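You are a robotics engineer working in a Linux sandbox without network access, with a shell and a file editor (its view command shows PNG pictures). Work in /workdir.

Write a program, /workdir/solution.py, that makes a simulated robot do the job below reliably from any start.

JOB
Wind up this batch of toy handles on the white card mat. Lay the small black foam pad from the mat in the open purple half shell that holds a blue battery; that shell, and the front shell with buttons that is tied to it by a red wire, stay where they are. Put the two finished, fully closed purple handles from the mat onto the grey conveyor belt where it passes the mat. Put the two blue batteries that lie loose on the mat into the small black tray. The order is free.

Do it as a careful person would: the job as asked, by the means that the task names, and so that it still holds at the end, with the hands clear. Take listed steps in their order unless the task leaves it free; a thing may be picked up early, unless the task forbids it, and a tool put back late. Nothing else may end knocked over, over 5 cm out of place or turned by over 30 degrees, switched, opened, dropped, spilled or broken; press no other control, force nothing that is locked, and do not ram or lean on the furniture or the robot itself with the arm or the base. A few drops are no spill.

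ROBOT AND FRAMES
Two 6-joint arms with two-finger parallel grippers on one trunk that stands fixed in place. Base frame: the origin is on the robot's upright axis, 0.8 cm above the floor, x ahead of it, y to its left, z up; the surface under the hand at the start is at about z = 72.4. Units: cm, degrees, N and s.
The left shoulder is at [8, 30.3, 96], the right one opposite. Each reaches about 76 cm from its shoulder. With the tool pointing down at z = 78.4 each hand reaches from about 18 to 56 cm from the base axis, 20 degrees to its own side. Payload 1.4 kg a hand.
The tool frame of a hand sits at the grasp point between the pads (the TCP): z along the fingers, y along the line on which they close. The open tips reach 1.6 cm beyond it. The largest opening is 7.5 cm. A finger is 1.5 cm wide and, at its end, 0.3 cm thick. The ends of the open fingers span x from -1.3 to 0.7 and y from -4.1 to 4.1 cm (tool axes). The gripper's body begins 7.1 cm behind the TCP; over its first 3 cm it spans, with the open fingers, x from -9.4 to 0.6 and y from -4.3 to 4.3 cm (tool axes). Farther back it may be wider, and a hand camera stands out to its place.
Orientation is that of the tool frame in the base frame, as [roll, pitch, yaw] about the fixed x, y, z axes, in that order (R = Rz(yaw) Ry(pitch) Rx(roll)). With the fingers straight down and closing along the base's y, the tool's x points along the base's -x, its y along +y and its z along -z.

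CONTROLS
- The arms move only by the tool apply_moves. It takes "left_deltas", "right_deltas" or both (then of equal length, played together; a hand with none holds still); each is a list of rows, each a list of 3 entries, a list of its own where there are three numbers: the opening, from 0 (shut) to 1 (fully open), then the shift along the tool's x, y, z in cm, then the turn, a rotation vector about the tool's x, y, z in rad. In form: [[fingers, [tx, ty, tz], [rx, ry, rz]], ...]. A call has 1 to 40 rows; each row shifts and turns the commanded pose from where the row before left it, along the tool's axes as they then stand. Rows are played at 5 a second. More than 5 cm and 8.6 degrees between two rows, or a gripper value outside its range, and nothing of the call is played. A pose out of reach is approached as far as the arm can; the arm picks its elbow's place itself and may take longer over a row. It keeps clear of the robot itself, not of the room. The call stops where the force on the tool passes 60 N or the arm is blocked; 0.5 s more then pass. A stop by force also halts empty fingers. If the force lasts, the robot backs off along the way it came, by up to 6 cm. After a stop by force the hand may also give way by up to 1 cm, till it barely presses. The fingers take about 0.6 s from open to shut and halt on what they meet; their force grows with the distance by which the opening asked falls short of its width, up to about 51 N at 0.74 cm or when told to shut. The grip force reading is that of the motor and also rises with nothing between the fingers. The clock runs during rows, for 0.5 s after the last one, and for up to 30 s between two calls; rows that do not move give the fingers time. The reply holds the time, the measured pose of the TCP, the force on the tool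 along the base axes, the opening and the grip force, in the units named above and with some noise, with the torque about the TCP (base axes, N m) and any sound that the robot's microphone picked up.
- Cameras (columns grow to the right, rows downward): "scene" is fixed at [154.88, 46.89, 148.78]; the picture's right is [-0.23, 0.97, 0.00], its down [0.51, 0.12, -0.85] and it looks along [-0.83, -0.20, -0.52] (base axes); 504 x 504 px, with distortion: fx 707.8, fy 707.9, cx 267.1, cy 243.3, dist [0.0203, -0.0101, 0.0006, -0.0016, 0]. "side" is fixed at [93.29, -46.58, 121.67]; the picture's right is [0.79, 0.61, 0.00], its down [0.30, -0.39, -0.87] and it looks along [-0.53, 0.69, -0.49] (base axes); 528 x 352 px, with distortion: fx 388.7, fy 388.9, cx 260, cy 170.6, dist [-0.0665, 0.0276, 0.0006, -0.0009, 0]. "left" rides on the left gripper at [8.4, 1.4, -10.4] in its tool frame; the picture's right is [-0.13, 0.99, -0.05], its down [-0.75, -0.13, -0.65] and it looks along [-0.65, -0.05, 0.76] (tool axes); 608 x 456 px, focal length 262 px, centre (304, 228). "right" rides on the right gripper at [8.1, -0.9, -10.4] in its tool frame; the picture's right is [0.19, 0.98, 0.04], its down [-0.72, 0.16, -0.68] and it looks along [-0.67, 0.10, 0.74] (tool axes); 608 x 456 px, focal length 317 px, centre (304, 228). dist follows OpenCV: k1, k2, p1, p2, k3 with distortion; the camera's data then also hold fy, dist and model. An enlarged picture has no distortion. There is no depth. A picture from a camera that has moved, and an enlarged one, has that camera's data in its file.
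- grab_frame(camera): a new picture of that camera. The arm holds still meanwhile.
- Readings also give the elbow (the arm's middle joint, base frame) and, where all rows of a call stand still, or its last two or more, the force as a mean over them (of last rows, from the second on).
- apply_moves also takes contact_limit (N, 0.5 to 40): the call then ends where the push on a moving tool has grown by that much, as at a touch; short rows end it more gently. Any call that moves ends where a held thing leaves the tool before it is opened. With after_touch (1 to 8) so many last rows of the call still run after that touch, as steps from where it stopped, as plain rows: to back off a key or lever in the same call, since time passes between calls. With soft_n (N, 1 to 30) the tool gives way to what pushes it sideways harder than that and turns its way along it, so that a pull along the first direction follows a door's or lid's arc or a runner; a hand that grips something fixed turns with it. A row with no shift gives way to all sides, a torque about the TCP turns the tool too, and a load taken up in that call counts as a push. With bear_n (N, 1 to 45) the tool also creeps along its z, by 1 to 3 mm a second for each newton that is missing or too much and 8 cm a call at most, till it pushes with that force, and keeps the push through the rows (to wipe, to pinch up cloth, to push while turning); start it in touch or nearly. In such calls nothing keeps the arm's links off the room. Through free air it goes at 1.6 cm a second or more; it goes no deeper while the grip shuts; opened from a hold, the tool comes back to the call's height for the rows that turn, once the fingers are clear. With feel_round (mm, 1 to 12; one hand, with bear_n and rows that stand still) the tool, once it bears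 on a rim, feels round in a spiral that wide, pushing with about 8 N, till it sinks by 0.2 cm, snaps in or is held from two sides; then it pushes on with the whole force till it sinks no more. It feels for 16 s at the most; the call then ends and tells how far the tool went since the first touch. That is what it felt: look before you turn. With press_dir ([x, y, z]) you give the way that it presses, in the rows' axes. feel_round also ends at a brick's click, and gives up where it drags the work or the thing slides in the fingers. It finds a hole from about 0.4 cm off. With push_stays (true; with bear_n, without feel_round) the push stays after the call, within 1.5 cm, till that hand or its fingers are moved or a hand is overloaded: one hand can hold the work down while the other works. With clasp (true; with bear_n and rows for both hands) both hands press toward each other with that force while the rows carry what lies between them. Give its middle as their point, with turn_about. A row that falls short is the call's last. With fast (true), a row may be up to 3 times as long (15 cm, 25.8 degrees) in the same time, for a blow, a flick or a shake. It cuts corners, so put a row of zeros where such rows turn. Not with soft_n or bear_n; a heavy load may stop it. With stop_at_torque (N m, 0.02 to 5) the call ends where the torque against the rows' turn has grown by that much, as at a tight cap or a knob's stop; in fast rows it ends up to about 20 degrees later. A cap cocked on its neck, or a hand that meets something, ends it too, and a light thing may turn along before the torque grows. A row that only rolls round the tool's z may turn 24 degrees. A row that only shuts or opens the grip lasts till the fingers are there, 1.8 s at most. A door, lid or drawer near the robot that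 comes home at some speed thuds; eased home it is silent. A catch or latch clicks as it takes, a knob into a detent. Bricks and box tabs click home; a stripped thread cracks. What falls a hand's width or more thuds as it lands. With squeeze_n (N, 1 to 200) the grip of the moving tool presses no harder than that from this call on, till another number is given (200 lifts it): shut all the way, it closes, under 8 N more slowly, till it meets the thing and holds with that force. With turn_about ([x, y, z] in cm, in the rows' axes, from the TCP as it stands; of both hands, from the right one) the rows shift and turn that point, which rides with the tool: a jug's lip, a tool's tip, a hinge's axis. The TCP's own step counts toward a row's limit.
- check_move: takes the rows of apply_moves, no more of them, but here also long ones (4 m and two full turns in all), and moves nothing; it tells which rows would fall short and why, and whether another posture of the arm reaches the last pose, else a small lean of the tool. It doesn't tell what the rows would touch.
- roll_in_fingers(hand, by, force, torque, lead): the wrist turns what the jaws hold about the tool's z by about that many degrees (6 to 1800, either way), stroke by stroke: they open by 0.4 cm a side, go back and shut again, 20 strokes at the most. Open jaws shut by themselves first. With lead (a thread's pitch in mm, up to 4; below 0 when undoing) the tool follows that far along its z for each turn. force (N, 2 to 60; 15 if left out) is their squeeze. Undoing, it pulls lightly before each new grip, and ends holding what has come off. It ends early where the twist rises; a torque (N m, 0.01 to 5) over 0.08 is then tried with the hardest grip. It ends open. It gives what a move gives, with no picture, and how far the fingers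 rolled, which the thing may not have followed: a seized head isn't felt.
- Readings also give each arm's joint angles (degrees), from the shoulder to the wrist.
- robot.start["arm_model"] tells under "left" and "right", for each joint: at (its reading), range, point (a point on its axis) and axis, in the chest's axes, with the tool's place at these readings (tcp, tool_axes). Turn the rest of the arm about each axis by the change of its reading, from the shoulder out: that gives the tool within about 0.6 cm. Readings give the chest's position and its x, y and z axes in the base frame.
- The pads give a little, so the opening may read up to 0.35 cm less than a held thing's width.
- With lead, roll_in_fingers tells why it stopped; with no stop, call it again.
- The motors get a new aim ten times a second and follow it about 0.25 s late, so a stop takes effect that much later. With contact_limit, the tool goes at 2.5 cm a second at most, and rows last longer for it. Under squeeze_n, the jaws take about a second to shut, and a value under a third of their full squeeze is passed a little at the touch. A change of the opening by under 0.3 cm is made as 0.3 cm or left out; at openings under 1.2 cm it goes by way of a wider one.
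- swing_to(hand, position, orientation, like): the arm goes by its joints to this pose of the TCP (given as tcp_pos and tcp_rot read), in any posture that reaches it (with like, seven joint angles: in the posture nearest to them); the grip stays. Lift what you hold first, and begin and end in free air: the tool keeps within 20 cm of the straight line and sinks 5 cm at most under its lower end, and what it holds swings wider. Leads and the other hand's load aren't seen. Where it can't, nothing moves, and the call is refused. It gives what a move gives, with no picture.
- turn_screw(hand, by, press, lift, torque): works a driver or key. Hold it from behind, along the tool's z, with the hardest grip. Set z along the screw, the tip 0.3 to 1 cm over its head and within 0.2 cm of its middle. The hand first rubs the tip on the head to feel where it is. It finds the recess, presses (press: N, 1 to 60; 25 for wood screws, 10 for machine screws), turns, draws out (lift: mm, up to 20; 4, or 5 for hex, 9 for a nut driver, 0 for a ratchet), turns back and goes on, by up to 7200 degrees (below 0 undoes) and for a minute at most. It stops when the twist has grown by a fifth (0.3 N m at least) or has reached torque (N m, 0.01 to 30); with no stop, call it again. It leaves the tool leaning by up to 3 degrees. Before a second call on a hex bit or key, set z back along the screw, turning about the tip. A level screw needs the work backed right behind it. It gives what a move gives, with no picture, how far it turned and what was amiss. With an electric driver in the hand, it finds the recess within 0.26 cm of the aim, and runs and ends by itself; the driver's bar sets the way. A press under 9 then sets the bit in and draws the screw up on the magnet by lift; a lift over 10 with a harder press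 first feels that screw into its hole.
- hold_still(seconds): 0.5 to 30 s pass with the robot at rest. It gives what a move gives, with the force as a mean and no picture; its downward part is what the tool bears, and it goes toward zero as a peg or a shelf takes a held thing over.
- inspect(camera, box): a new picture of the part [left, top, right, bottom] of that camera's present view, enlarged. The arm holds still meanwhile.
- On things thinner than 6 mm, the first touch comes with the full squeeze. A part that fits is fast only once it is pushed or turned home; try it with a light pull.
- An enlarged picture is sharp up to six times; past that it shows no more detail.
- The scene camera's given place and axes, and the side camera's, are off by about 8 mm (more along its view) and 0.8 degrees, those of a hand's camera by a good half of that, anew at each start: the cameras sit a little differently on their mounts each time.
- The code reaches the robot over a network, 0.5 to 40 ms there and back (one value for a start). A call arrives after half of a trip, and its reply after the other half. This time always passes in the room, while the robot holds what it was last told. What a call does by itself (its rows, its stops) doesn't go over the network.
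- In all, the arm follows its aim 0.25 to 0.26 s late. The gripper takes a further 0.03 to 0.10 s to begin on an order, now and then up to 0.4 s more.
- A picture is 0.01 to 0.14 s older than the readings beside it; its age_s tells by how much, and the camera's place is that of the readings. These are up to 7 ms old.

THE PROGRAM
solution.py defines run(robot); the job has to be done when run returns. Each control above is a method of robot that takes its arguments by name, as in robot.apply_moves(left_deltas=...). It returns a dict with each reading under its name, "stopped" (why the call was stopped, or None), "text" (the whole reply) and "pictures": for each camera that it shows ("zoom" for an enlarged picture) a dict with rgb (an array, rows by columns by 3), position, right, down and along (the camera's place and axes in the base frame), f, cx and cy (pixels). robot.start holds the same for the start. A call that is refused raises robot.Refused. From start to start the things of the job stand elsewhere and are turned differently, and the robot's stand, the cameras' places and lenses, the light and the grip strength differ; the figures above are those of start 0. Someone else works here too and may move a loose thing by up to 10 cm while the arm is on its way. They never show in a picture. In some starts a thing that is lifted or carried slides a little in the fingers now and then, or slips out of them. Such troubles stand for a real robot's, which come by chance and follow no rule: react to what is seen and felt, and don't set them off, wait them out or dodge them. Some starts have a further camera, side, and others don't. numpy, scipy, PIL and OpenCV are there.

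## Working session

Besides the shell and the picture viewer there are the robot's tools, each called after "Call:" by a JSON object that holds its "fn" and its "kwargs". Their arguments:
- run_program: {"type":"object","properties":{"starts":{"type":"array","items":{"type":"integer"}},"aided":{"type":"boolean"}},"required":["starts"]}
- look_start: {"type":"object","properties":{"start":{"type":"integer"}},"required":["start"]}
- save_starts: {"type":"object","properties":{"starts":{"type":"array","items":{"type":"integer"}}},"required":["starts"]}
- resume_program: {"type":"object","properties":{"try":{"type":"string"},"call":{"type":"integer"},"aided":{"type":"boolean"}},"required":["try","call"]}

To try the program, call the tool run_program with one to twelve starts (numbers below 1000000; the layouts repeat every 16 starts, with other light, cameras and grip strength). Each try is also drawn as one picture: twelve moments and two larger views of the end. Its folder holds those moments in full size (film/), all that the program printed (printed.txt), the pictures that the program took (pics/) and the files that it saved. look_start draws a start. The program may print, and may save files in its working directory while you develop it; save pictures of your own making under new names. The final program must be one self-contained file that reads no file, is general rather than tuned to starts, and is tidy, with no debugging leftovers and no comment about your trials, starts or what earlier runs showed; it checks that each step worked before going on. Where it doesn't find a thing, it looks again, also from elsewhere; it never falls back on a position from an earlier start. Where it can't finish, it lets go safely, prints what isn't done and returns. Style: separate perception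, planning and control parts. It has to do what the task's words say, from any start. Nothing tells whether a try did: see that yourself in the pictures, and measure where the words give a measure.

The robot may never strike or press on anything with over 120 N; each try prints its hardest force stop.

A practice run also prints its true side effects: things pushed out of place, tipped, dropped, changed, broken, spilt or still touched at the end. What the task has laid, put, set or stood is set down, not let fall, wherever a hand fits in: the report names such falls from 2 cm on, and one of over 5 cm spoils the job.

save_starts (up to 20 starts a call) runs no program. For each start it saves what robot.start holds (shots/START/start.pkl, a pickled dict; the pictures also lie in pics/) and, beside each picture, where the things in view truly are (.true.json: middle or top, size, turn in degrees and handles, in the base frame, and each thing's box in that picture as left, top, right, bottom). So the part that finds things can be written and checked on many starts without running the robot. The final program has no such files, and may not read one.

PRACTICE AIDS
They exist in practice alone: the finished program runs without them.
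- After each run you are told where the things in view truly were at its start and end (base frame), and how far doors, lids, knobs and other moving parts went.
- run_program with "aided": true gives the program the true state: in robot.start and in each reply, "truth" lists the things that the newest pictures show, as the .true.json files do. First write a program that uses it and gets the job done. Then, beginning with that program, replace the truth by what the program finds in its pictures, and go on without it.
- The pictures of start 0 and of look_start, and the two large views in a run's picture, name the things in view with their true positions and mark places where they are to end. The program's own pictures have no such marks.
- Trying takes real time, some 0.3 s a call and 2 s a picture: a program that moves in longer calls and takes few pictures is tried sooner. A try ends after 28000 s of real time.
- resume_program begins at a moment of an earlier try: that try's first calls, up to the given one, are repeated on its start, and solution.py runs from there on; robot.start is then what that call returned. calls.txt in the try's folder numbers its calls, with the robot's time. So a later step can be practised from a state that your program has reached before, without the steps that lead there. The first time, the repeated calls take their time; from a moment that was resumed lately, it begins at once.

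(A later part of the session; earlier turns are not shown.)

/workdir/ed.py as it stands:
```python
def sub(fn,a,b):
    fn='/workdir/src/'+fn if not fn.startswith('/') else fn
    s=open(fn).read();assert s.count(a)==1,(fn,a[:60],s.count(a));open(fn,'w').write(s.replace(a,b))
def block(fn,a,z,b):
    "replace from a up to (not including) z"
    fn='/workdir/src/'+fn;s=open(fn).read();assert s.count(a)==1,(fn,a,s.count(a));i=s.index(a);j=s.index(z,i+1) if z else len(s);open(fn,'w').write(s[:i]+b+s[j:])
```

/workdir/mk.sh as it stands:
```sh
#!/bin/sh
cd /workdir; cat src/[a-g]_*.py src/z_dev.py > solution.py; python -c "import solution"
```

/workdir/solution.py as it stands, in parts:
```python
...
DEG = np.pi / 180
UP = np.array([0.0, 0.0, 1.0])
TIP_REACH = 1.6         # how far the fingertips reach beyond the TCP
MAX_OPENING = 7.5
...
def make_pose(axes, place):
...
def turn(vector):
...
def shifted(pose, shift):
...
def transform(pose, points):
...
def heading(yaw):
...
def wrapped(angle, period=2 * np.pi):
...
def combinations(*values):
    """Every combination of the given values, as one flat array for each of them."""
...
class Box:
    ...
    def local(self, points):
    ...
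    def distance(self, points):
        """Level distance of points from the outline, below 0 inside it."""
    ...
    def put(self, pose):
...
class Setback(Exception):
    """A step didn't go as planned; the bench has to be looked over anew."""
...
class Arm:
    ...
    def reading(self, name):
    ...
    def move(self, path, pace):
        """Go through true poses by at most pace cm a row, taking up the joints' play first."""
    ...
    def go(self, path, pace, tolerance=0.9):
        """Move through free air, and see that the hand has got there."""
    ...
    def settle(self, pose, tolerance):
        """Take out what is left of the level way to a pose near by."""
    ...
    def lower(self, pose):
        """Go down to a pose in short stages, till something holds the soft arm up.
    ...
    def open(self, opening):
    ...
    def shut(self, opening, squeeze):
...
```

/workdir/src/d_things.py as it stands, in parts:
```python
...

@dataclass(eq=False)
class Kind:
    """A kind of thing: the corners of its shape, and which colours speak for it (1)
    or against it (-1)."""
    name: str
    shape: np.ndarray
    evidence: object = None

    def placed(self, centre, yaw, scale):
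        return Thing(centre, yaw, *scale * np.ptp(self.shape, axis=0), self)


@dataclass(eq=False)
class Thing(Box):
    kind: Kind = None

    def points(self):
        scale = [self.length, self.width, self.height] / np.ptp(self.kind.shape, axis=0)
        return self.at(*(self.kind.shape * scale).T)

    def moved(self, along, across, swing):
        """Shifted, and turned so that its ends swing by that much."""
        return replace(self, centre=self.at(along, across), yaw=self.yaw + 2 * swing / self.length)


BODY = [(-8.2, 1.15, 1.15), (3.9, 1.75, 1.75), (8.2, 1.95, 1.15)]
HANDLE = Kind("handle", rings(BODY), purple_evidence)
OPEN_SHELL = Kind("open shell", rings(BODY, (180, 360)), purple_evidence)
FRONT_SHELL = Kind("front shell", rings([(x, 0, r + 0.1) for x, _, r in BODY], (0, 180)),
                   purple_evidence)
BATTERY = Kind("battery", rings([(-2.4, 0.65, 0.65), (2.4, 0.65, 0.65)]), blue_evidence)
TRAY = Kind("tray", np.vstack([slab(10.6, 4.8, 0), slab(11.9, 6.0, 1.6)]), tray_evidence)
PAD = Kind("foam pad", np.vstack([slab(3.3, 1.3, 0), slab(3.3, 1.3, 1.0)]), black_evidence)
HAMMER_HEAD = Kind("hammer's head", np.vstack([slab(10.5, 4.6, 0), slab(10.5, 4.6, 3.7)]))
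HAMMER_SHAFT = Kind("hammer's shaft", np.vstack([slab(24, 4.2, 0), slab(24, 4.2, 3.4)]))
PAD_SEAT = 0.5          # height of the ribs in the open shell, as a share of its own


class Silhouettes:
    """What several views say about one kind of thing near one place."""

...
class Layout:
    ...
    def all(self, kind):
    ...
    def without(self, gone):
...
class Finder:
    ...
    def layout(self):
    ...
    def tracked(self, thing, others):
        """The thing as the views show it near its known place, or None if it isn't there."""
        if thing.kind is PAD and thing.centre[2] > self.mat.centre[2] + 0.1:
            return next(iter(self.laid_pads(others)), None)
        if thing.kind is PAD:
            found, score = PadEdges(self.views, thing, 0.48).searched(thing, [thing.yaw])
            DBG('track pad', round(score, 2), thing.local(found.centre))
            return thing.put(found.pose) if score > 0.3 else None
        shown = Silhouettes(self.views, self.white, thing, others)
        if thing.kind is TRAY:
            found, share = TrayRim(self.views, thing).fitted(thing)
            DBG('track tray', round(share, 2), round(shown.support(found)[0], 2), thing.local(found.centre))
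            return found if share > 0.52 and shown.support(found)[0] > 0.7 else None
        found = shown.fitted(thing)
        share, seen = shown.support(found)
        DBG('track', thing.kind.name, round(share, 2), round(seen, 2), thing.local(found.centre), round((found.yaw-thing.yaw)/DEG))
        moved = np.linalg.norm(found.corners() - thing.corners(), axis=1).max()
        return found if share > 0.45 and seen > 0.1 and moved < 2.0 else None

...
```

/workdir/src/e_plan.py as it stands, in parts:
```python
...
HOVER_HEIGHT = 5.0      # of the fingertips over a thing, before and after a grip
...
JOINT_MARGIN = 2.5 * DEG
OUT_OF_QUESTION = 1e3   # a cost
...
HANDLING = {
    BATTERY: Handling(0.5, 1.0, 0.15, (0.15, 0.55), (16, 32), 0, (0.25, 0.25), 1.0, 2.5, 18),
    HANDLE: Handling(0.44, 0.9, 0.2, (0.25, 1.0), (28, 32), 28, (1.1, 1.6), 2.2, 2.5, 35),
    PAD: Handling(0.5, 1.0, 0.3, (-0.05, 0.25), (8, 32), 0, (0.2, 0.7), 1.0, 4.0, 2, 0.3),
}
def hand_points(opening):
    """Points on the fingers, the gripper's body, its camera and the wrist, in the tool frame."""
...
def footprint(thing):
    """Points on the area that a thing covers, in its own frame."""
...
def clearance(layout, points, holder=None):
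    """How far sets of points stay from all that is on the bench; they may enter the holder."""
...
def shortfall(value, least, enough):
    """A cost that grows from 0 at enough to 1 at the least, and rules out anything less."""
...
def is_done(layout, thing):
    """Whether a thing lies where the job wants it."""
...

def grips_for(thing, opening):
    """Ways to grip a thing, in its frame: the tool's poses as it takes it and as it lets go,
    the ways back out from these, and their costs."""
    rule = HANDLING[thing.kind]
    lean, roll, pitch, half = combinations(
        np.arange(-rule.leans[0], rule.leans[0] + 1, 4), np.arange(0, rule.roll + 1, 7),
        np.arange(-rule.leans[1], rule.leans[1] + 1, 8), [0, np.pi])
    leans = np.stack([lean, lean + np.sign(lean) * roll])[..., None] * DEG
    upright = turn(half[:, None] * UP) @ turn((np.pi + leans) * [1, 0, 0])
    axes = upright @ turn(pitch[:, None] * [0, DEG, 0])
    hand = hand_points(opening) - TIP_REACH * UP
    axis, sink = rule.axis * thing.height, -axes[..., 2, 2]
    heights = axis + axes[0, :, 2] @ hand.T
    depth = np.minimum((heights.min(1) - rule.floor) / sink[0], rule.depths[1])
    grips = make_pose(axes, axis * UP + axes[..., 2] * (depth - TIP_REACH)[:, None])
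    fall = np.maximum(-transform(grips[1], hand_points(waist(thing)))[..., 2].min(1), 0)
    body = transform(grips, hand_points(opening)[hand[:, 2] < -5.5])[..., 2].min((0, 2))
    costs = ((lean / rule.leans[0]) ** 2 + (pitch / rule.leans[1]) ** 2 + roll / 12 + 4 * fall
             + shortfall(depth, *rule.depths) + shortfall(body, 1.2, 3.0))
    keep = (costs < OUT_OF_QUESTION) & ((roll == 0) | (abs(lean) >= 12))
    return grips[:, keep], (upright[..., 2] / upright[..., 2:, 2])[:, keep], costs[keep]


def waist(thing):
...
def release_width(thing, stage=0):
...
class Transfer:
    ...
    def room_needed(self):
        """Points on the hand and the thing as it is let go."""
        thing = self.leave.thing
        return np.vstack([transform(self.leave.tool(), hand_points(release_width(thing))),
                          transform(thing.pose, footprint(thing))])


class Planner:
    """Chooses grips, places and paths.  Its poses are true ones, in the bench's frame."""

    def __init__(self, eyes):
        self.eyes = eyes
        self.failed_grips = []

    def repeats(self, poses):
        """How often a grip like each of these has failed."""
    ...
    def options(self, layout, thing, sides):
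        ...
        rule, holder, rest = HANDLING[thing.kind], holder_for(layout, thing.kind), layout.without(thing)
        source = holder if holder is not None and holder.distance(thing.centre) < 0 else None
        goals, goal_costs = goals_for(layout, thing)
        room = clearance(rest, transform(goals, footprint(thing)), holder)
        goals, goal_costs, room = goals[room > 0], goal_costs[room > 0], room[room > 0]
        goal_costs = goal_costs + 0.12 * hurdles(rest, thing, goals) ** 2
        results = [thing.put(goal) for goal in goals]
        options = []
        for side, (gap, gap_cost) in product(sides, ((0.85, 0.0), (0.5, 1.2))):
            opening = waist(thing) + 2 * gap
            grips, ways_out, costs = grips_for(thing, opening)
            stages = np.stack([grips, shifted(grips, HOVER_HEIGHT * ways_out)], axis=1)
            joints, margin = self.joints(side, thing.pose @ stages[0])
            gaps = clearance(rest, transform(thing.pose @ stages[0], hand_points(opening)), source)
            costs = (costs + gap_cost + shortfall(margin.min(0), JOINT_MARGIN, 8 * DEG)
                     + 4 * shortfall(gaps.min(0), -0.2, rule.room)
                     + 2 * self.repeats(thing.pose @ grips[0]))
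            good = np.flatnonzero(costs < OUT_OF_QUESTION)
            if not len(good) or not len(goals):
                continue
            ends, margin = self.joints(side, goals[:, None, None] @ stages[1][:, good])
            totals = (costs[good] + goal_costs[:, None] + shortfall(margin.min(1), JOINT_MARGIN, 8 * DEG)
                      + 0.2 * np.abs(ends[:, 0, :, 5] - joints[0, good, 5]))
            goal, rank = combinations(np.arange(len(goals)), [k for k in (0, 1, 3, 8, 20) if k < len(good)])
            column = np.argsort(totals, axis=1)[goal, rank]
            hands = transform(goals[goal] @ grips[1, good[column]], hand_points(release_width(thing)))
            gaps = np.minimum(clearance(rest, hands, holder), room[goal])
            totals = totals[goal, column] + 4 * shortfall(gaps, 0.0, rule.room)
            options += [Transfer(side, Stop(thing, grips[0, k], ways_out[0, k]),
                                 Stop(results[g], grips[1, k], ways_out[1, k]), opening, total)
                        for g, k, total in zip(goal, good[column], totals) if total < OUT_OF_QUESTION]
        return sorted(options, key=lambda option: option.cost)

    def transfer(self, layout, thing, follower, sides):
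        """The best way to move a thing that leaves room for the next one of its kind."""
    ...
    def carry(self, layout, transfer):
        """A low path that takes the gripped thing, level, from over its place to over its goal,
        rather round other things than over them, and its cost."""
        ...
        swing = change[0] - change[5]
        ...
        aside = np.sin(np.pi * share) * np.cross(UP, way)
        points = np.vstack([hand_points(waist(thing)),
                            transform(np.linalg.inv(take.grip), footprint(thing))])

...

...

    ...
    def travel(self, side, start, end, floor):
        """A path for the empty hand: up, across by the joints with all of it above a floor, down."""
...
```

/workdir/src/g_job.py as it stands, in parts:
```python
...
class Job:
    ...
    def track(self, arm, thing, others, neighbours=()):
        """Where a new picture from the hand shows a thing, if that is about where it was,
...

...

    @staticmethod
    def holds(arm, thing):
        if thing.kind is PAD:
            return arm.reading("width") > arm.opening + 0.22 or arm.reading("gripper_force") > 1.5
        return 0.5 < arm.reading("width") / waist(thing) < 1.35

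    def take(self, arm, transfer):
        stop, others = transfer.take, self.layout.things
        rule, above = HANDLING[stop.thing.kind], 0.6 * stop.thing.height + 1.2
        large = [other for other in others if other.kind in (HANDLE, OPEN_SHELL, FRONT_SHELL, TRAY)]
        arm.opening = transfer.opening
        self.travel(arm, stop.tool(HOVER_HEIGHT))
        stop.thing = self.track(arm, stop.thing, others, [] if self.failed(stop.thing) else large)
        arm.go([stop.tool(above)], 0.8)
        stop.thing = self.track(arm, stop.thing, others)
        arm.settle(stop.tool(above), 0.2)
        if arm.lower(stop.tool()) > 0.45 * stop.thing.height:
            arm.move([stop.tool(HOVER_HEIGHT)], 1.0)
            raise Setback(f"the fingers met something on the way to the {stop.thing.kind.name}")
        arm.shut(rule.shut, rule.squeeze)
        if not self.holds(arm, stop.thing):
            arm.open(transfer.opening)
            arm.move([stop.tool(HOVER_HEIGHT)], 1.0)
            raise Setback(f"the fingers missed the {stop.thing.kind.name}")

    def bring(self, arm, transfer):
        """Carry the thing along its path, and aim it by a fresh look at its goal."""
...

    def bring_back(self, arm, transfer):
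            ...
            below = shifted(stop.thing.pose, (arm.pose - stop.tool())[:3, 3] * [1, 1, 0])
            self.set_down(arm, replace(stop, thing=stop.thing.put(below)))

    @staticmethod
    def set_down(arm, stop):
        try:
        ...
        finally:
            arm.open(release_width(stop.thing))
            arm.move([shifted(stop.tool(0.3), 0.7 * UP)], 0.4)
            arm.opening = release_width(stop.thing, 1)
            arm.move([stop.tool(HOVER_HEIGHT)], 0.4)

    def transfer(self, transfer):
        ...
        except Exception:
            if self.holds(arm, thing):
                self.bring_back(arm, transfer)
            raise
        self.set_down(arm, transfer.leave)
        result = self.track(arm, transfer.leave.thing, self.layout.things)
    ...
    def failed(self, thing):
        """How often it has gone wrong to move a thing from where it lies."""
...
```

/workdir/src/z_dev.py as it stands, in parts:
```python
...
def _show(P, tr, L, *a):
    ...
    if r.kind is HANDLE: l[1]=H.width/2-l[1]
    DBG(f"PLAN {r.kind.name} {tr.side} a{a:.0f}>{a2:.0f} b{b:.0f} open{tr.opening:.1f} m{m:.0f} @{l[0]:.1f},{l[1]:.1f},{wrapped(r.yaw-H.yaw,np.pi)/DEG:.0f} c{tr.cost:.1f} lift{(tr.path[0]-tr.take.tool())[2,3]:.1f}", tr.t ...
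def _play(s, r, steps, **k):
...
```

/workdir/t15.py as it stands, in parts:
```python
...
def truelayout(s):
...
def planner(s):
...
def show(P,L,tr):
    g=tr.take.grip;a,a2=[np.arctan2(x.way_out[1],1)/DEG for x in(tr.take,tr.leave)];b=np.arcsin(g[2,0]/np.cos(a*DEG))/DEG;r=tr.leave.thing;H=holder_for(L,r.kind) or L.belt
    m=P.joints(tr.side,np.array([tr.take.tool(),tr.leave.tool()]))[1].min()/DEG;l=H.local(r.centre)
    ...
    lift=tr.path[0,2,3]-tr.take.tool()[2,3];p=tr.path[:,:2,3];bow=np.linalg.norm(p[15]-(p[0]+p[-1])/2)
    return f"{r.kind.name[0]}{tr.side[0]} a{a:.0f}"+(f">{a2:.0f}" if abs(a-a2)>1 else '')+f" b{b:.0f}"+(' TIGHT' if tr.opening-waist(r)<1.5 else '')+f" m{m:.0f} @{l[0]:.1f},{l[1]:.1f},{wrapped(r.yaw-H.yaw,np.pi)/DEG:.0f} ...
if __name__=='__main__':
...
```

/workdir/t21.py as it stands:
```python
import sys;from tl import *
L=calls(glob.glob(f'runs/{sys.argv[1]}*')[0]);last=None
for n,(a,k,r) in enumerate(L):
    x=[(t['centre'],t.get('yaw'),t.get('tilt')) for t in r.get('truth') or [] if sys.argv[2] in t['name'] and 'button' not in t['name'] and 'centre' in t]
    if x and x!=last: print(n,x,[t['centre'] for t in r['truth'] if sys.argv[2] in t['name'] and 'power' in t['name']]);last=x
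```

Call:
{"fn": "run_program", "kwargs": {"starts": [114,115], "aided": true}}

```text
start 114: the program ran to its end; ended at 555 s after 343 calls; force stops 0; side effects: none; picture: runs/021_start114/film.png
truly, at the start (base frame, cm): foam pad middle [48.8, 14.4, 81.6]; toy handle number one middle [44.3, 1.9, 81.8], turned -85.0 degrees; finished handle number twelve middle [57.0, -3.6, 82.8], turned -22.0 degrees; conveyor belt top [76.8, -1.7, 80.7], turned -94.0 degrees; finished handle number fourteen middle [29.4, -7.6, 82.8], turned -8.0 degrees; spare battery middle [37.6, -12.3, 81.7], turned 37.0 degrees; small parts tray top [44.8, -26.7, 81.0], turned -91.0 degrees; spare battery middle [49.8, -16.4, 81.7], turned -148.0 degrees; flat strip of tape middle [27.6, 8.8, 81.0], turned -62.0 degrees; crumpled wad of tape middle [31.0, -20.4, 81.1], turned -132.0 degrees; finished handle number fourteen power button middle [29.8, -5.4, 84.8], slid to -0.0 (shut 0.0, open 0.1); crumpled wad of tape middle [27.2, -19.8, 81.1], turned -19.0 degrees; finished handle number fourteen mode button middle [29.5, -6.9, 84.7], slid to -0.0 (shut 0.0, open 0.1); small parts tray middle [44.8, -26.7, 81.8], turned -91.0 degrees; finished handle number fourteen minus button middle [29.1, -9.6, 84.4], slid to -0.0 (shut 0.0, open 0.1); finished handle number fourteen plus button middle [29.3, -8.3, 84.5], slid to -0.0 (shut 0.0, open 0.1)
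truly, at the end (base frame, cm): foam pad middle [39.3, 1.6, 82.9]; toy handle number one middle [44.3, 1.9, 81.8], turned -84.0 degrees; finished handle number twelve middle [69.3, -8.7, 82.5], turned 164.0 degrees; conveyor belt top [76.8, -1.7, 80.7], turned -94.0 degrees; finished handle number fourteen middle [67.6, 8.7, 82.5], turned -5.0 degrees; spare battery middle [42.1, -26.9, 81.8], turned -68.0 degrees; small parts tray top [44.8, -26.8, 81.0], turned -91.0 degrees; spare battery middle [46.8, -26.9, 81.8], turned 113.0 degrees; crumpled wad of tape middle [32.3, 33.8, 86.3], turned -22.0 degrees; spare back shell middle [36.6, -46.5, 81.8], turned 85.0 degrees; shell tray middle [37.6, -48.5, 83.1], turned -95.0 degrees; spare back shell middle [39.6, -42.7, 81.8], turned -95.0 degrees; cracked back shell middle [38.6, -50.9, 81.8], turned -95.0 degrees; spare back shell middle [35.6, -54.7, 81.8], turned 85.0 degrees; flat strip of tape middle [32.3, 30.9, 81.0], turned -109.0 degrees; foam tray middle [47.2, 45.2, 83.5], turned -91.0 degrees
truly, parts that move: finished handle number fourteen power button slides from 0 (shut) to 1 (open) mm: -0 at the start, -0 to -0 on the way, -0 at the end; finished handle number fourteen mode button slides from 0 (shut) to 1 (open) mm: -0 at the start, -0 to -0 on the way, -0 at the end; finished handle number fourteen minus button slides from 0 (shut) to 1 (open) mm: -0 at the start, -0 to -0 on the way, -0 at the end; finished handle number fourteen plus button slides from 0 (shut) to 1 (open) mm: -0 at the start, -0 to -0 on the way, -0 at the end; toy handle number one minus button slides from 0 (shut) to 1 (open) mm: -0 at the start, -0 to -0 on the way, -0 at the end; toy handle number one plus button slides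 from 0 (shut) to 1 (open) mm: -0 at the start, -0 to -0 on the way, -0 at the end; toy handle number one mode button slides from 0 (shut) to 1 (open) mm: -0 at the start, -0 to -0 on the way, -0 at the end; toy handle number one power button slides from 0 (shut) to 1 (open) mm: -0 at the start, -0 to -0 on the way, -0 at the end
TEST belief battery [-2.39  0.12]
TEST let go battery 16
Looking again: test.
TEST belief tray [4.78 0.82]
Looking again: the tray isn't where it was expected.
TEST belief handle [-1.01 -4.99]
Looking again: the battery isn't where it was expected.
TEST belief foam pad [-2.81 -1.99]
TEST let go handle 21
Looking again: test.
TEST let go foam pad 17
Looking again: test.

start 115: the program ran to its end; ended at 698 s after 406 calls; force stops 0; side effects: none; picture: runs/021_start115/film.png
truly, at the start (base frame, cm): foam pad middle [42.4, 31.4, 72.3]; toy handle number one middle [39.0, 20.0, 72.5], turned -82.0 degrees; finished handle number twelve middle [25.5, 14.8, 73.4], turned 11.0 degrees; conveyor belt top [68.2, 18.4, 71.6], turned -90.0 degrees; finished handle number fourteen middle [51.4, 8.7, 73.4], turned -4.0 degrees; spare battery middle [34.3, 8.5, 72.5], turned -24.0 degrees; small parts tray top [40.9, -6.3, 71.9], turned -89.0 degrees; spare battery middle [33.8, 2.8, 72.5], turned -51.0 degrees; crumpled wad of tape middle [28.1, -0.6, 72.0], turned -128.0 degrees; crumpled wad of tape middle [24.8, -0.3, 71.9], turned -15.0 degrees; finished handle number twelve minus button middle [25.9, 13.0, 74.9], slid to -0.0 (shut 0.0, open 0.1); small parts tray middle [40.9, -6.3, 72.5], turned -89.0 degrees; finished handle number twelve plus button middle [25.7, 14.2, 75.0], slid to -0.0 (shut 0.0,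 open 0.1); finished handle number twelve mode button middle [25.4, 15.4, 75.1], slid to -0.0 (shut 0.0, open 0.1); wire tool rest middle [41.7, -13.7, 74.3], turned -88.0 degrees; finished handle number twelve power button middle [25.2, 16.8, 75.2], slid to -0.0 (shut 0.0, open 0.1)
truly, at the end (base frame, cm): foam pad middle [35.1, 19.4, 73.5]; toy handle number one middle [38.9, 20.0, 72.5], turned -82.0 degrees; finished handle number twelve middle [61.1, 26.5, 73.2], turned 0.0 degrees; conveyor belt top [68.2, 18.4, 71.6], turned -90.0 degrees; finished handle number fourteen middle [60.5, 8.4, 73.2], turned 171.0 degrees; spare battery middle [43.0, -6.8, 72.5], turned -62.0 degrees; small parts tray top [41.0, -6.8, 71.9], turned -85.0 degrees; spare battery middle [38.5, -7.6, 72.5], turned -62.0 degrees; crumpled wad of tape middle [26.6, 48.0, 76.6], turned -18.0 degrees; stop button middle [40.3, -45.4, 77.9], slid to -0.0 (shut 0.0, open 0.4); start button middle [40.3, -41.7, 77.9], slid to -0.0 (shut 0.0, open 0.4); speed dial middle [40.2, -50.5, 78.4], turned to 0.0 degrees (shut -90.0, open 90.0); direction switch middle [40.2, -55.1, 78.4], turned to -30.0 degrees (shut -30.0, open 30.0); reset button middle [44.9, -48.7, 77.9], slid to -0.0 (shut 0.0, open 0.4); main switch middle [40.1, -59.7, 78.4], turned to 45.0 degrees (shut -45.0, open 45.0); flat strip of tape middle [26.7, 45.4, 71.9], turned -106.0 degrees
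truly, parts that move: finished handle number twelve minus button slides from 0 (shut) to 1 (open) mm: -0 at the start, -0 to -0 on the way, -0 at the end; finished handle number twelve plus button slides from 0 (shut) to 1 (open) mm: -0 at the start, -0 to -0 on the way, -0 at the end; finished handle number twelve mode button slides from 0 (shut) to 1 (open) mm: -0 at the start, -0 to -0 on the way, -0 at the end; finished handle number twelve power button slides from 0 (shut) to 1 (open) mm: -0 at the start, -0 to -0 on the way, -0 at the end; stop button slides from 0 (shut) to 4 (open) mm: -0 at the start, -0 to -0 on the way, -0 at the end; start button slides from 0 (shut) to 4 (open) mm: -0 at the start, -0 to -0 on the way, -0 at the end; speed dial turns from -90 (shut) to 90 (open) degrees: 0 at the start, 0 to 0 on the way, 0 at the end; direction switch turns from -30 (shut) to 30 (open) degrees: -30 at the start, -30 to -30 on the way, -30 at the end
TEST belief battery [ 0.64 -4.03]
Looking again: the battery isn't where it was expected.
TEST belief tray [-1.04  2.7 ]
Looking again: the tray has been moved.
TEST belief handle [ 2.59 -0.63]
TEST let go battery 15
Looking again: test.
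TEST belief foam pad [-4.12  0.64]
Looking again: the fingers met something on the way to the battery.
Looking again: the fingers met something on the way to the battery.
TEST let go handle 9
Looking again: test.
TEST let go foam pad 28
Looking again: test.
Looking again: the fingers met something on the way to the battery.
Looking again: the fingers met something on the way to the battery.
```

```bash
cd /workdir && export OMP_NUM_THREADS=1 OPENBLAS_NUM_THREADS=1; ./mk.sh; grep -h "PLAN batt\|track batt\|track tray" runs/021_start114/dbg.txt | cut -c1-110 | sed -n 8,17p; python t21.py 021_start115 "spare battery" | cut -c1-110 | sed -n 9,40p; awk '/PLAN batt/{c++} c==5' runs/021_start115/dbg.txt | head -14 | cut -c1-120;  grep -h "PLAN batt\|LAYOUT" runs/021_start115/dbg.txt | cut -c1-130 | sed -n 8,30p | grep -o "PLAN.*lift\|ba\[.*tr[^]]*"
```

```text
PLAN battery right a0>0 b-24 open3.1 m38 @-2.3,-0.0,-24 c2.3 lift3.0 [ 47.17 -20.47  80.8 ] [ 42.89 -26.64  80
track battery 0.56 1.0 [ 0.12 -0.03  0.  ] 0
track battery 0.45 1.0 [ 0.01 -0.06  0.  ] -1
PLAN battery right a-0>-0 b0 open3.0 m27 @-2.3,0.0,24 c4.0 lift3.0 [ 37.95 -12.03  80.8 ] [ 42.9  -26.65  80.9
track battery 0.95 1.0 [ 0.09 -0.02  0.  ] 0
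track battery 0.94 1.0 [-0.05 -0.03  0.  ] 0
track tray 0.95 0.96 [-0.12 -0.    0.  ]
track battery 0.99 1.0 [-0.21 -0.04  0.  ] 0
PLAN battery right a-4>-4 b-8 open3.1 m26 @2.3,0.0,24 c3.8 lift3.0 [ 47.26 -20.54  80.8 ] [ 47.42 -26.76  80.9
track battery 0.85 1.0 [ 0.26 -0.07  0.  ] 1
97 [([42.8, -6.5, 72.6], -66.0, 1), ([33.8, 2.8, 72.5], -51.0, 0)] []
98 [([42.9, -6.5, 72.5], -66.0, 0), ([33.8, 2.8, 72.5], -51.0, 0)] []
109 [([42.9, -6.5, 72.5], -66.0, 0), ([33.7, 2.9, 72.5], -50.0, 1)] []
110 [([42.9, -6.5, 72.5], -66.0, 0), ([33.6, 2.8, 75.0], -50.0, 1)] []
111 [([42.9, -6.5, 72.5], -66.0, 0), ([35.9, -1.2, 75.3], -57.0, 1)] []
112 [([42.9, -6.5, 72.5], -66.0, 0), ([36.5, -2.2, 72.4], 90.0, 93)] []
211 [([42.9, -6.5, 72.5], -66.0, 0), ([36.5, -2.2, 72.4], 88.0, 93)] []
247 [([42.9, -6.5, 72.5], -66.0, 0), ([36.5, -2.2, 72.4], 89.0, 93)] []
248 [([42.9, -6.5, 72.5], -66.0, 0), ([36.5, -2.2, 72.4], 88.0, 93)] []
338 [([42.9, -6.5, 72.5], -65.0, 0), ([36.5, -2.2, 72.4], 88.0, 93)] []
369 [([43.0, -6.5, 72.5], -65.0, 2), ([36.5, -2.2, 72.4], 88.0, 93)] []
370 [([43.0, -6.6, 72.5], -65.0, 2), ([36.5, -2.2, 72.4], 88.0, 93)] []
371 [([43.0, -6.6, 72.5], -65.0, 2), ([36.5, -2.5, 72.3], 111.0, 93)] []
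372 [([43.0, -6.8, 72.5], -62.0, 4), ([36.4, -3.4, 75.1], 111.0, 93)] []
373 [([43.0, -6.8, 72.5], -62.0, 4), ([38.5, -7.0, 74.5], 116.0, 94)] []
375 [([43.0, -6.8, 72.5], -62.0, 4), ([38.4, -7.3, 74.0], 112.0, 94)] []
377 [([43.0, -6.8, 72.5], -62.0, 4), ([38.2, -7.2, 73.0], 115.0, 94)] []
378 [([43.0, -6.8, 72.5], -62.0, 0), ([38.5, -7.6, 72.5], 112.0, 93)] []
379 [([43.0, -6.8, 72.5], -62.0, 0), ([38.5, -7.6, 72.5], 116.0, 93)] []
380 [([43.0, -6.8, 72.5], -62.0, 0), ([38.5, -7.6, 72.5], 117.0, 92)] []
381 [([43.0, -6.8, 72.5], -62.0, 0), ([38.5, -7.6, 72.5], -62.0, 90)] []
PLAN battery left a4>4 b-16 open2.3 m7 @-2.0,-0.0,24 c6.8 lift3.0 [36.27 -2.67 71.39] [38.66 -6.88 71.49]
  #137 l p3.0 [36.4  -2.12 78.29] err [-0.2   0.12  0.04] Fz 1.6 w 2.35 pl 0.64 sag 0.15
  #138 sight 32 slack [ 0.18 -0.39 -0.3   0.68 -0.56  0.08]
track battery 0.92 1.0 [0.09 0.03 0.  ] 0
  #139 l p0.8 [36.55 -2.24 75.28] err [-0.22 -0.03 -0.05] Fz 2.0 w 2.35 pl 0.64 sag 0.17
  #140 sight 22 slack [ 0.13 -0.43 -0.38  0.62 -0.5  -0.01]
track battery 0.91 1.0 [-0.05  0.03  0.  ] 0
  #141 l p0.4 [36.49 -2.24 75.  ] err [-0.09 -0.08 -0.06] Fz 1.6 w 2.35 pl 0.65 sag 0.19
  #142 l p0.4 [36.47 -2.34 74.12] err [-0.17 -0.01  0.39] Fz 2.7 w 2.33 pl 0.66 sag 0.0
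  #143 l p0.4 [36.55 -2.36 73.29] err [-0.16  0.07  1.13] Fz 7.5 w 2.33 pl 0.66 sag -0.57
  #144 l p0.4 [36.55 -2.36 73.29] err [-0.17  0.03  1.09] Fz 10.5 w 2.33 pl 0.66 sag -1.12
  #145 l p1.0 [36.39 -2.05 78.29] err [ 0.11 -0.01 -1.51] Fz -2.4 w 2.35 pl 1.05 sag -0.5
  #146 l p3.0 [33.94 31.3  86.39] err [ 0.41 -0.1  -0.41] Fz 0.5 w 2.35 pl 1.07 sag -0.3
  #147 sight 113 slack [-0.04 -0.    0.01 -0.02 -0.22 -0.14]
ba[-29.5, -4.7]* ba[-25.3, 1.8] tr[-29.4, -2.7
PLAN battery left a4>4 b-16 open2.3 m7 @-2.0,-0.0,24 c6.8 lift
ba[-25.3, 1.8] ba[-29.5, -4.7]* tr[-29.4, -2.8
PLAN battery left a12>12 b0 open2.3 m24 @-1.5,-0.0,24 c7.4 lift
ba[-29.5, -4.7]* ba[-25.3, 1.8] tr[-29.4, -2.7
ba[-29.5, -4.7]* ba[-25.3, 1.8] tr[-29.4, -2.7
ba[-29.5, -4.8]* ba[-25.3, 1.8] tr[-29.4, -2.8
PLAN battery left a12>12 b0 open2.3 m14 @-1.5,-0.0,24 c6.9 lift
ba[-29.5, -4.8]* ba[-25.3, 1.8] tr[-29.4, -2.8
PLAN battery left a4>4 b16 open2.3 m13 @-1.5,-0.0,36 c8.1 lift
ba[-29.6, -4.7]* ba[-25.3, 1.8] tr[-29.4, -2.8
PLAN battery left a8>8 b-16 open2.3 m26 @-2.0,-0.0,24 c7.5 lift
ba[-30.7, -0.4]* ba[-29.9, -4.8]* tr[-29.8, -2.9
```

```bash
cd /workdir && export OMP_NUM_THREADS=1 OPENBLAS_NUM_THREADS=1; python tk.py battery 6 021 020 019 017
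```

```text
[0.   0.45 0.56 0.56 0.62 0.67 0.69 0.71 0.71 0.72 0.72 0.72 0.73 0.73 0.75 0.78 0.78 0.79 0.83 0.84 0.85 0.85 0.85 0.86 0.87 0.87 0.88 0.88 0.88 0.88 0.88 0.89 0.89 0.89 0.9  0.9  0.9  0.9  0.91
 0.91 0.91 0.91 0.91 0.91 0.91 0.92 0.92 0.92 0.92 0.92 0.92 0.92 0.92 0.93 0.93 0.93 0.94 0.94 0.94 0.94 0.94 0.94 0.94 0.95 0.95 0.95 0.95 0.95 0.95 0.95 0.95 0.96 0.96 0.96 0.96 0.96 0.97 0.97
 0.97 0.97 0.97 0.97 0.97 0.98 0.98 0.98 0.98 0.99 0.99 0.99 0.99 0.99 0.99 1.   1.   1.   1.   1.   1.  ]
```

View /workdir/view/s.png

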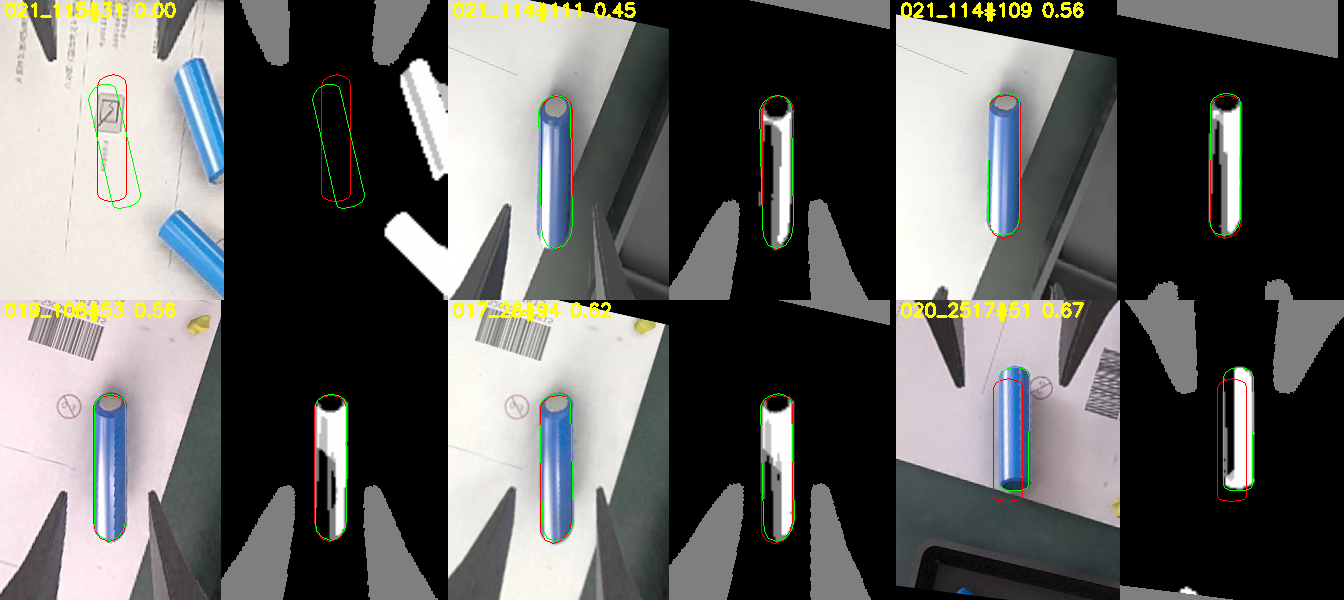

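```bash
cd /workdir && export OMP_NUM_THREADS=1 OPENBLAS_NUM_THREADS=1; cp -r src view/src_before_styles; python - <<'E'
from ed import *
sub('d_things.py','share > 0.45 and seen > 0.1','share > 0.35 and seen > 0.1')
block('e_plan.py','def grips_for(thing, opening):','class Planner:','''@dataclass
class Span:
    """How the fingers stand round a thing before they shut."""
    yaw: float          # 0: at its sides; a quarter turn: at its ends
    waist: float        # the width that they shut on
    gap: float          # on each side of that
    offset: float       # how far the hand keeps to one side, to pass something close by
    cost: float

    @property
    def opening(self):
        return min(self.waist + 2 * self.gap, MAX_OPENING)

    def release(self, kind, stage=0):
        return min(self.waist + 2 * HANDLING[kind].releases[stage], MAX_OPENING)


def spans_for(thing):
    spans = [Span(0.0, HANDLING[thing.kind].waist * thing.width, gap, offset, cost)
             for gap, offset, cost in ((0.85, 0, 0), (0.5, 0, 1.2), (0.6, -0.35, 2.4), (0.6, 0.35, 2.4))]
    return spans + [Span(np.pi / 2, thing.length, 0.8, 0, 2.0)] * (thing.kind is BATTERY)


def grips_for(thing, span):
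    """Ways to grip a thing, in its frame: the tool's poses as it takes it and as it lets go,
    the ways back out from these, and their costs."""
    rule = HANDLING[thing.kind]
    lean, roll, pitch, half = combinations(
        np.arange(-rule.leans[0], rule.leans[0] + 1, 4), np.arange(0, rule.roll + 1, 7),
        np.arange(-rule.leans[1], rule.leans[1] + 1, 8), [0, np.pi])
    leans = np.stack([lean, lean + np.sign(lean) * roll])[..., None] * DEG
    upright = turn((span.yaw + half[:, None]) * UP) @ turn((np.pi + leans) * [1, 0, 0])
    axes = upright @ turn(pitch[:, None] * [0, DEG, 0])
    hand = hand_points(span.opening)
    axis, sink = rule.axis * thing.height, -axes[..., 2, 2]
    heights = axis + axes[0, :, 2] @ (hand - TIP_REACH * UP).T
    depth = np.minimum((heights.min(1) - rule.floor) / sink[0], rule.depths[1])
    grips = make_pose(axes, axis * UP + axes[..., 2] * (depth - TIP_REACH)[:, None])
    grips[0, :, 1, 3] += span.offset
    fall = np.maximum(-transform(grips[1], hand_points(span.waist))[..., 2].min(1), 0)
    body = transform(grips, hand[hand[:, 2] < -4.0])[..., 2].min((0, 2))
    costs = (span.cost + (lean / rule.leans[0]) ** 2 + (pitch / rule.leans[1]) ** 2 + roll / 12
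             + 4 * fall + shortfall(depth, *rule.depths) + shortfall(body, 1.2, 3.0))
    keep = (costs < OUT_OF_QUESTION) & ((roll == 0) | (abs(lean) >= 12))
    return grips[:, keep], (upright[..., 2] / upright[..., 2:, 2])[:, keep], costs[keep]


@dataclass
class Stop:
    """One end of a transfer: the thing as it lies there, and in its frame the tool's pose
    and its way out."""
    thing: Thing
    grip: np.ndarray
    way_out: np.ndarray

    def tool(self, out=0.0):
        """The tool's pose, drawn back by a height."""
        return self.thing.pose @ shifted(self.grip, out * self.way_out)


@dataclass
class Transfer:
    """One way to move a thing."""
    side: str
    take: Stop
    leave: Stop
    span: Span
    cost: float
    path: np.ndarray = None

    def room_needed(self):
        """Points on the hand and the thing as it is let go."""
        thing = self.leave.thing
        return np.vstack([transform(self.leave.tool(), hand_points(self.span.release(thing.kind))),
                          transform(thing.pose, footprint(thing))])


''')
block('e_plan.py','        for side, (gap, gap_cost) in product','            good = np.flatnonzero','''        for side, span in product(sides, spans_for(thing)):
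            grips, ways_out, costs = grips_for(thing, span)
            stages = np.stack([grips, shifted(grips, HOVER_HEIGHT * ways_out)], axis=1)
            joints, margin = self.joints(side, thing.pose @ stages[0])
            gaps = clearance(rest, transform(thing.pose @ stages[0], hand_points(span.opening)), source)
            costs = (costs + shortfall(margin.min(0), JOINT_MARGIN, 8 * DEG)
                     + 5 * shortfall(gaps.min(0), -0.2, rule.room)
                     + 2 * self.repeats(thing.pose @ grips[0]))
''')
sub('e_plan.py','hand_points(release_width(thing)))\n            gaps','hand_points(span.release(thing.kind)))\n            gaps')
sub('e_plan.py','ways_out[1, k]), opening, total)','ways_out[1, k]), span, total)')
sub('e_plan.py','hand_points(waist(thing)),','hand_points(transfer.span.waist),')
block('g_job.py','''    @staticmethod
    def holds(''','    def bring(self','''    @staticmethod
    def holds(arm, transfer):
        if transfer.take.thing.kind is PAD:
            return arm.reading("width") > arm.opening + 0.22 or arm.reading("gripper_force") > 1.5
        return 0.5 < arm.reading("width") / transfer.span.waist < 1.35

    def take(self, arm, transfer):
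        stop, others = transfer.take, self.layout.things
        rule, above = HANDLING[stop.thing.kind], 0.6 * stop.thing.height + 1.2
        large = [other for other in others if other.kind in (HANDLE, OPEN_SHELL, FRONT_SHELL, TRAY)]
        arm.opening = transfer.span.opening
        self.travel(arm, stop.tool(HOVER_HEIGHT))
        stop.thing = self.track(arm, stop.thing, others, [] if self.failed(stop.thing) else large)
        arm.go([stop.tool(above)], 0.8)
        stop.thing = self.track(arm, stop.thing, others)
        arm.settle(stop.tool(above), 0.2)
        if arm.lower(stop.tool()) > 0.45 * stop.thing.height:
            arm.move([stop.tool(HOVER_HEIGHT)], 1.0)
            raise Setback(f"the fingers met something on the way to the {stop.thing.kind.name}")
        arm.shut(rule.shut, rule.squeeze)
        if not self.holds(arm, transfer):
            arm.open(transfer.span.opening)
            arm.move([stop.tool(HOVER_HEIGHT)], 1.0)
            raise Setback(f"the fingers missed the {stop.thing.kind.name}")

''')
sub('g_job.py','''        if not self.holds(arm, stop.thing):
            raise''','''        if not self.holds(arm, transfer):
            raise''')
sub('g_job.py','if self.holds(arm, thing):','if self.holds(arm, transfer):')
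sub('g_job.py','thing=stop.thing.put(below)))','thing=stop.thing.put(below)), transfer.span)')
sub('g_job.py','def set_down(arm, stop):','def set_down(arm, stop, span):')
sub('g_job.py','release_width(stop.thing))','span.release(stop.thing.kind))')
sub('g_job.py','release_width(stop.thing, 1)','span.release(stop.thing.kind, 1)')
sub('g_job.py','self.set_down(arm, transfer.leave)','self.set_down(arm, transfer.leave, transfer.span)')
sub('z_dev.py','open{tr.opening:.1f}','span{tr.span.cost}')
sub('z_dev.py','np.arcsin(g[2,0]/np.cos(a*DEG))','np.arcsin(np.clip(g[2,0]/np.cos(a*DEG),-1,1))')
sub('/workdir/t15.py',"(' TIGHT' if tr.opening-waist(r)<1.5 else '')","(f' SPAN{tr.span.cost}' if tr.span.cost else '')")
E
./mk.sh; grep -n "waist(\|release_width\|transfer.opening" solution.py; cat > t41.py <<'E'
# planner on layouts with one thing displaced at random (clear of the others)
from t15 import *
rng=np.random.default_rng(int(sys.argv[1]))
for it in range(int(sys.argv[2])):
    s=int(rng.integers(16));L=truelayout(s);P=planner(s);kind=[BATTERY,HANDLE,PAD][it%3];th=L.all(kind)[rng.integers(len(L.all(kind)))]
    for _ in range(5000):
        u=replace(th,centre=th.centre+rng.uniform(3,10)*heading(rng.uniform(0,7)),yaw=th.yaw+rng.normal()*.5)
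        g=min(o.distance(transform(u.pose,footprint(u))).min() for o in L.without(th).things)
        if 0<g<(0.8 if it%2 else 99): break
    th.centre,th.yaw=u.centre,u.yaw;t=time.time()
    tr=P.transfer(L,th,None,['left','right'])
    if tr is None or tr.cost>9: print(s,kind.name,L.mat.local(th.centre)[:2],'yaw%.0f'%(wrapped(th.yaw-L.mat.yaw,np.pi)/DEG),'gap%.1f'%g,'done' if is_done(L,th) else '','NONE' if tr is None else show(P,L,tr)+' c%.0f'%tr.cost,'t%.0f'%(time.time()-t),flush=True)
E
(python t41.py 0 54 > view/a.txt & python t41.py 1 54 > view/b.txt; wait); cat view/a.txt view/b.txt
```

```text
2 handle [-5.45 11.46] yaw-22 gap0.3  hr a24>31 b-8 m7 @-17.3,6.9,0 l5.5 c9 t13
11 foam pad [14.25 -9.73] yaw-20 gap2.5  NONE t0
11 foam pad [ 11.51 -12.61] yaw-14 gap3.0  NONE t0
8 battery [-15.58   9.53] yaw-13 gap0.0  br a-12 b-8 SPAN2.4 m13 @1.8,0.5,12 l5.0 c10 t6
4 foam pad [16.7 -8.5] yaw52 gap0.3  NONE t0
7 handle [-22.3   -9.25] yaw27 gap0.0  NONE t1
6 handle [-11.93 -19.36] yaw81 gap1.5  NONE t1
11 handle [-14.44 -17.46] yaw-45 gap0.4  NONE t1
11 handle [-13.46  17.44] yaw-45 gap0.2  hl a-24>-52 b0 m5 @2.3,4.4,0 l4.0~4 c9 t7
14 handle [-11.03  11.17] yaw4 gap0.0  hl a-20>-34 b-16 m11 @2.2,5.4,0 l5.5 c9 t13
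```

```bash
cd /workdir && ls && wc -l src/* && cat mk.sh
```

```text
ed.py
ev.py
exp.py
mk.sh
mv.py
pics
runs
sh.py
shots
solution.py
src
start0
t1.py
t10.py
t11.py
t12.py
t13.py
t14.py
t15.py
t16.py
t2.py
t20.py
t21.py
t22.py
t23.py
t24.py
t25.py
t26.py
t27.py
t28.py
t29.py
t3.py
t30.py
t31.py
t32.py
t33.py
t34.py
t35.py
t36.py
t37.py
t38.py
t39.py
t4.py
t40.py
t41.py
t5.py
t6.py
t7.py
t8.py
t9.py
tk.py
tl.py
view
   209 src/a_geom.py
   222 src/b_view.py
   242 src/c_calib.py
    73 src/collect.py
   448 src/d_things.py
   331 src/e_plan.py
   155 src/f_control.py
   303 src/g_job.py
     1 src/layouts.py
    59 src/z_dev.py
    31 src/z_trouble.py
  2074 total
#!/bin/sh
cd /workdir; cat src/[a-g]_*.py src/z_dev.py > solution.py; python -c "import solution"
```

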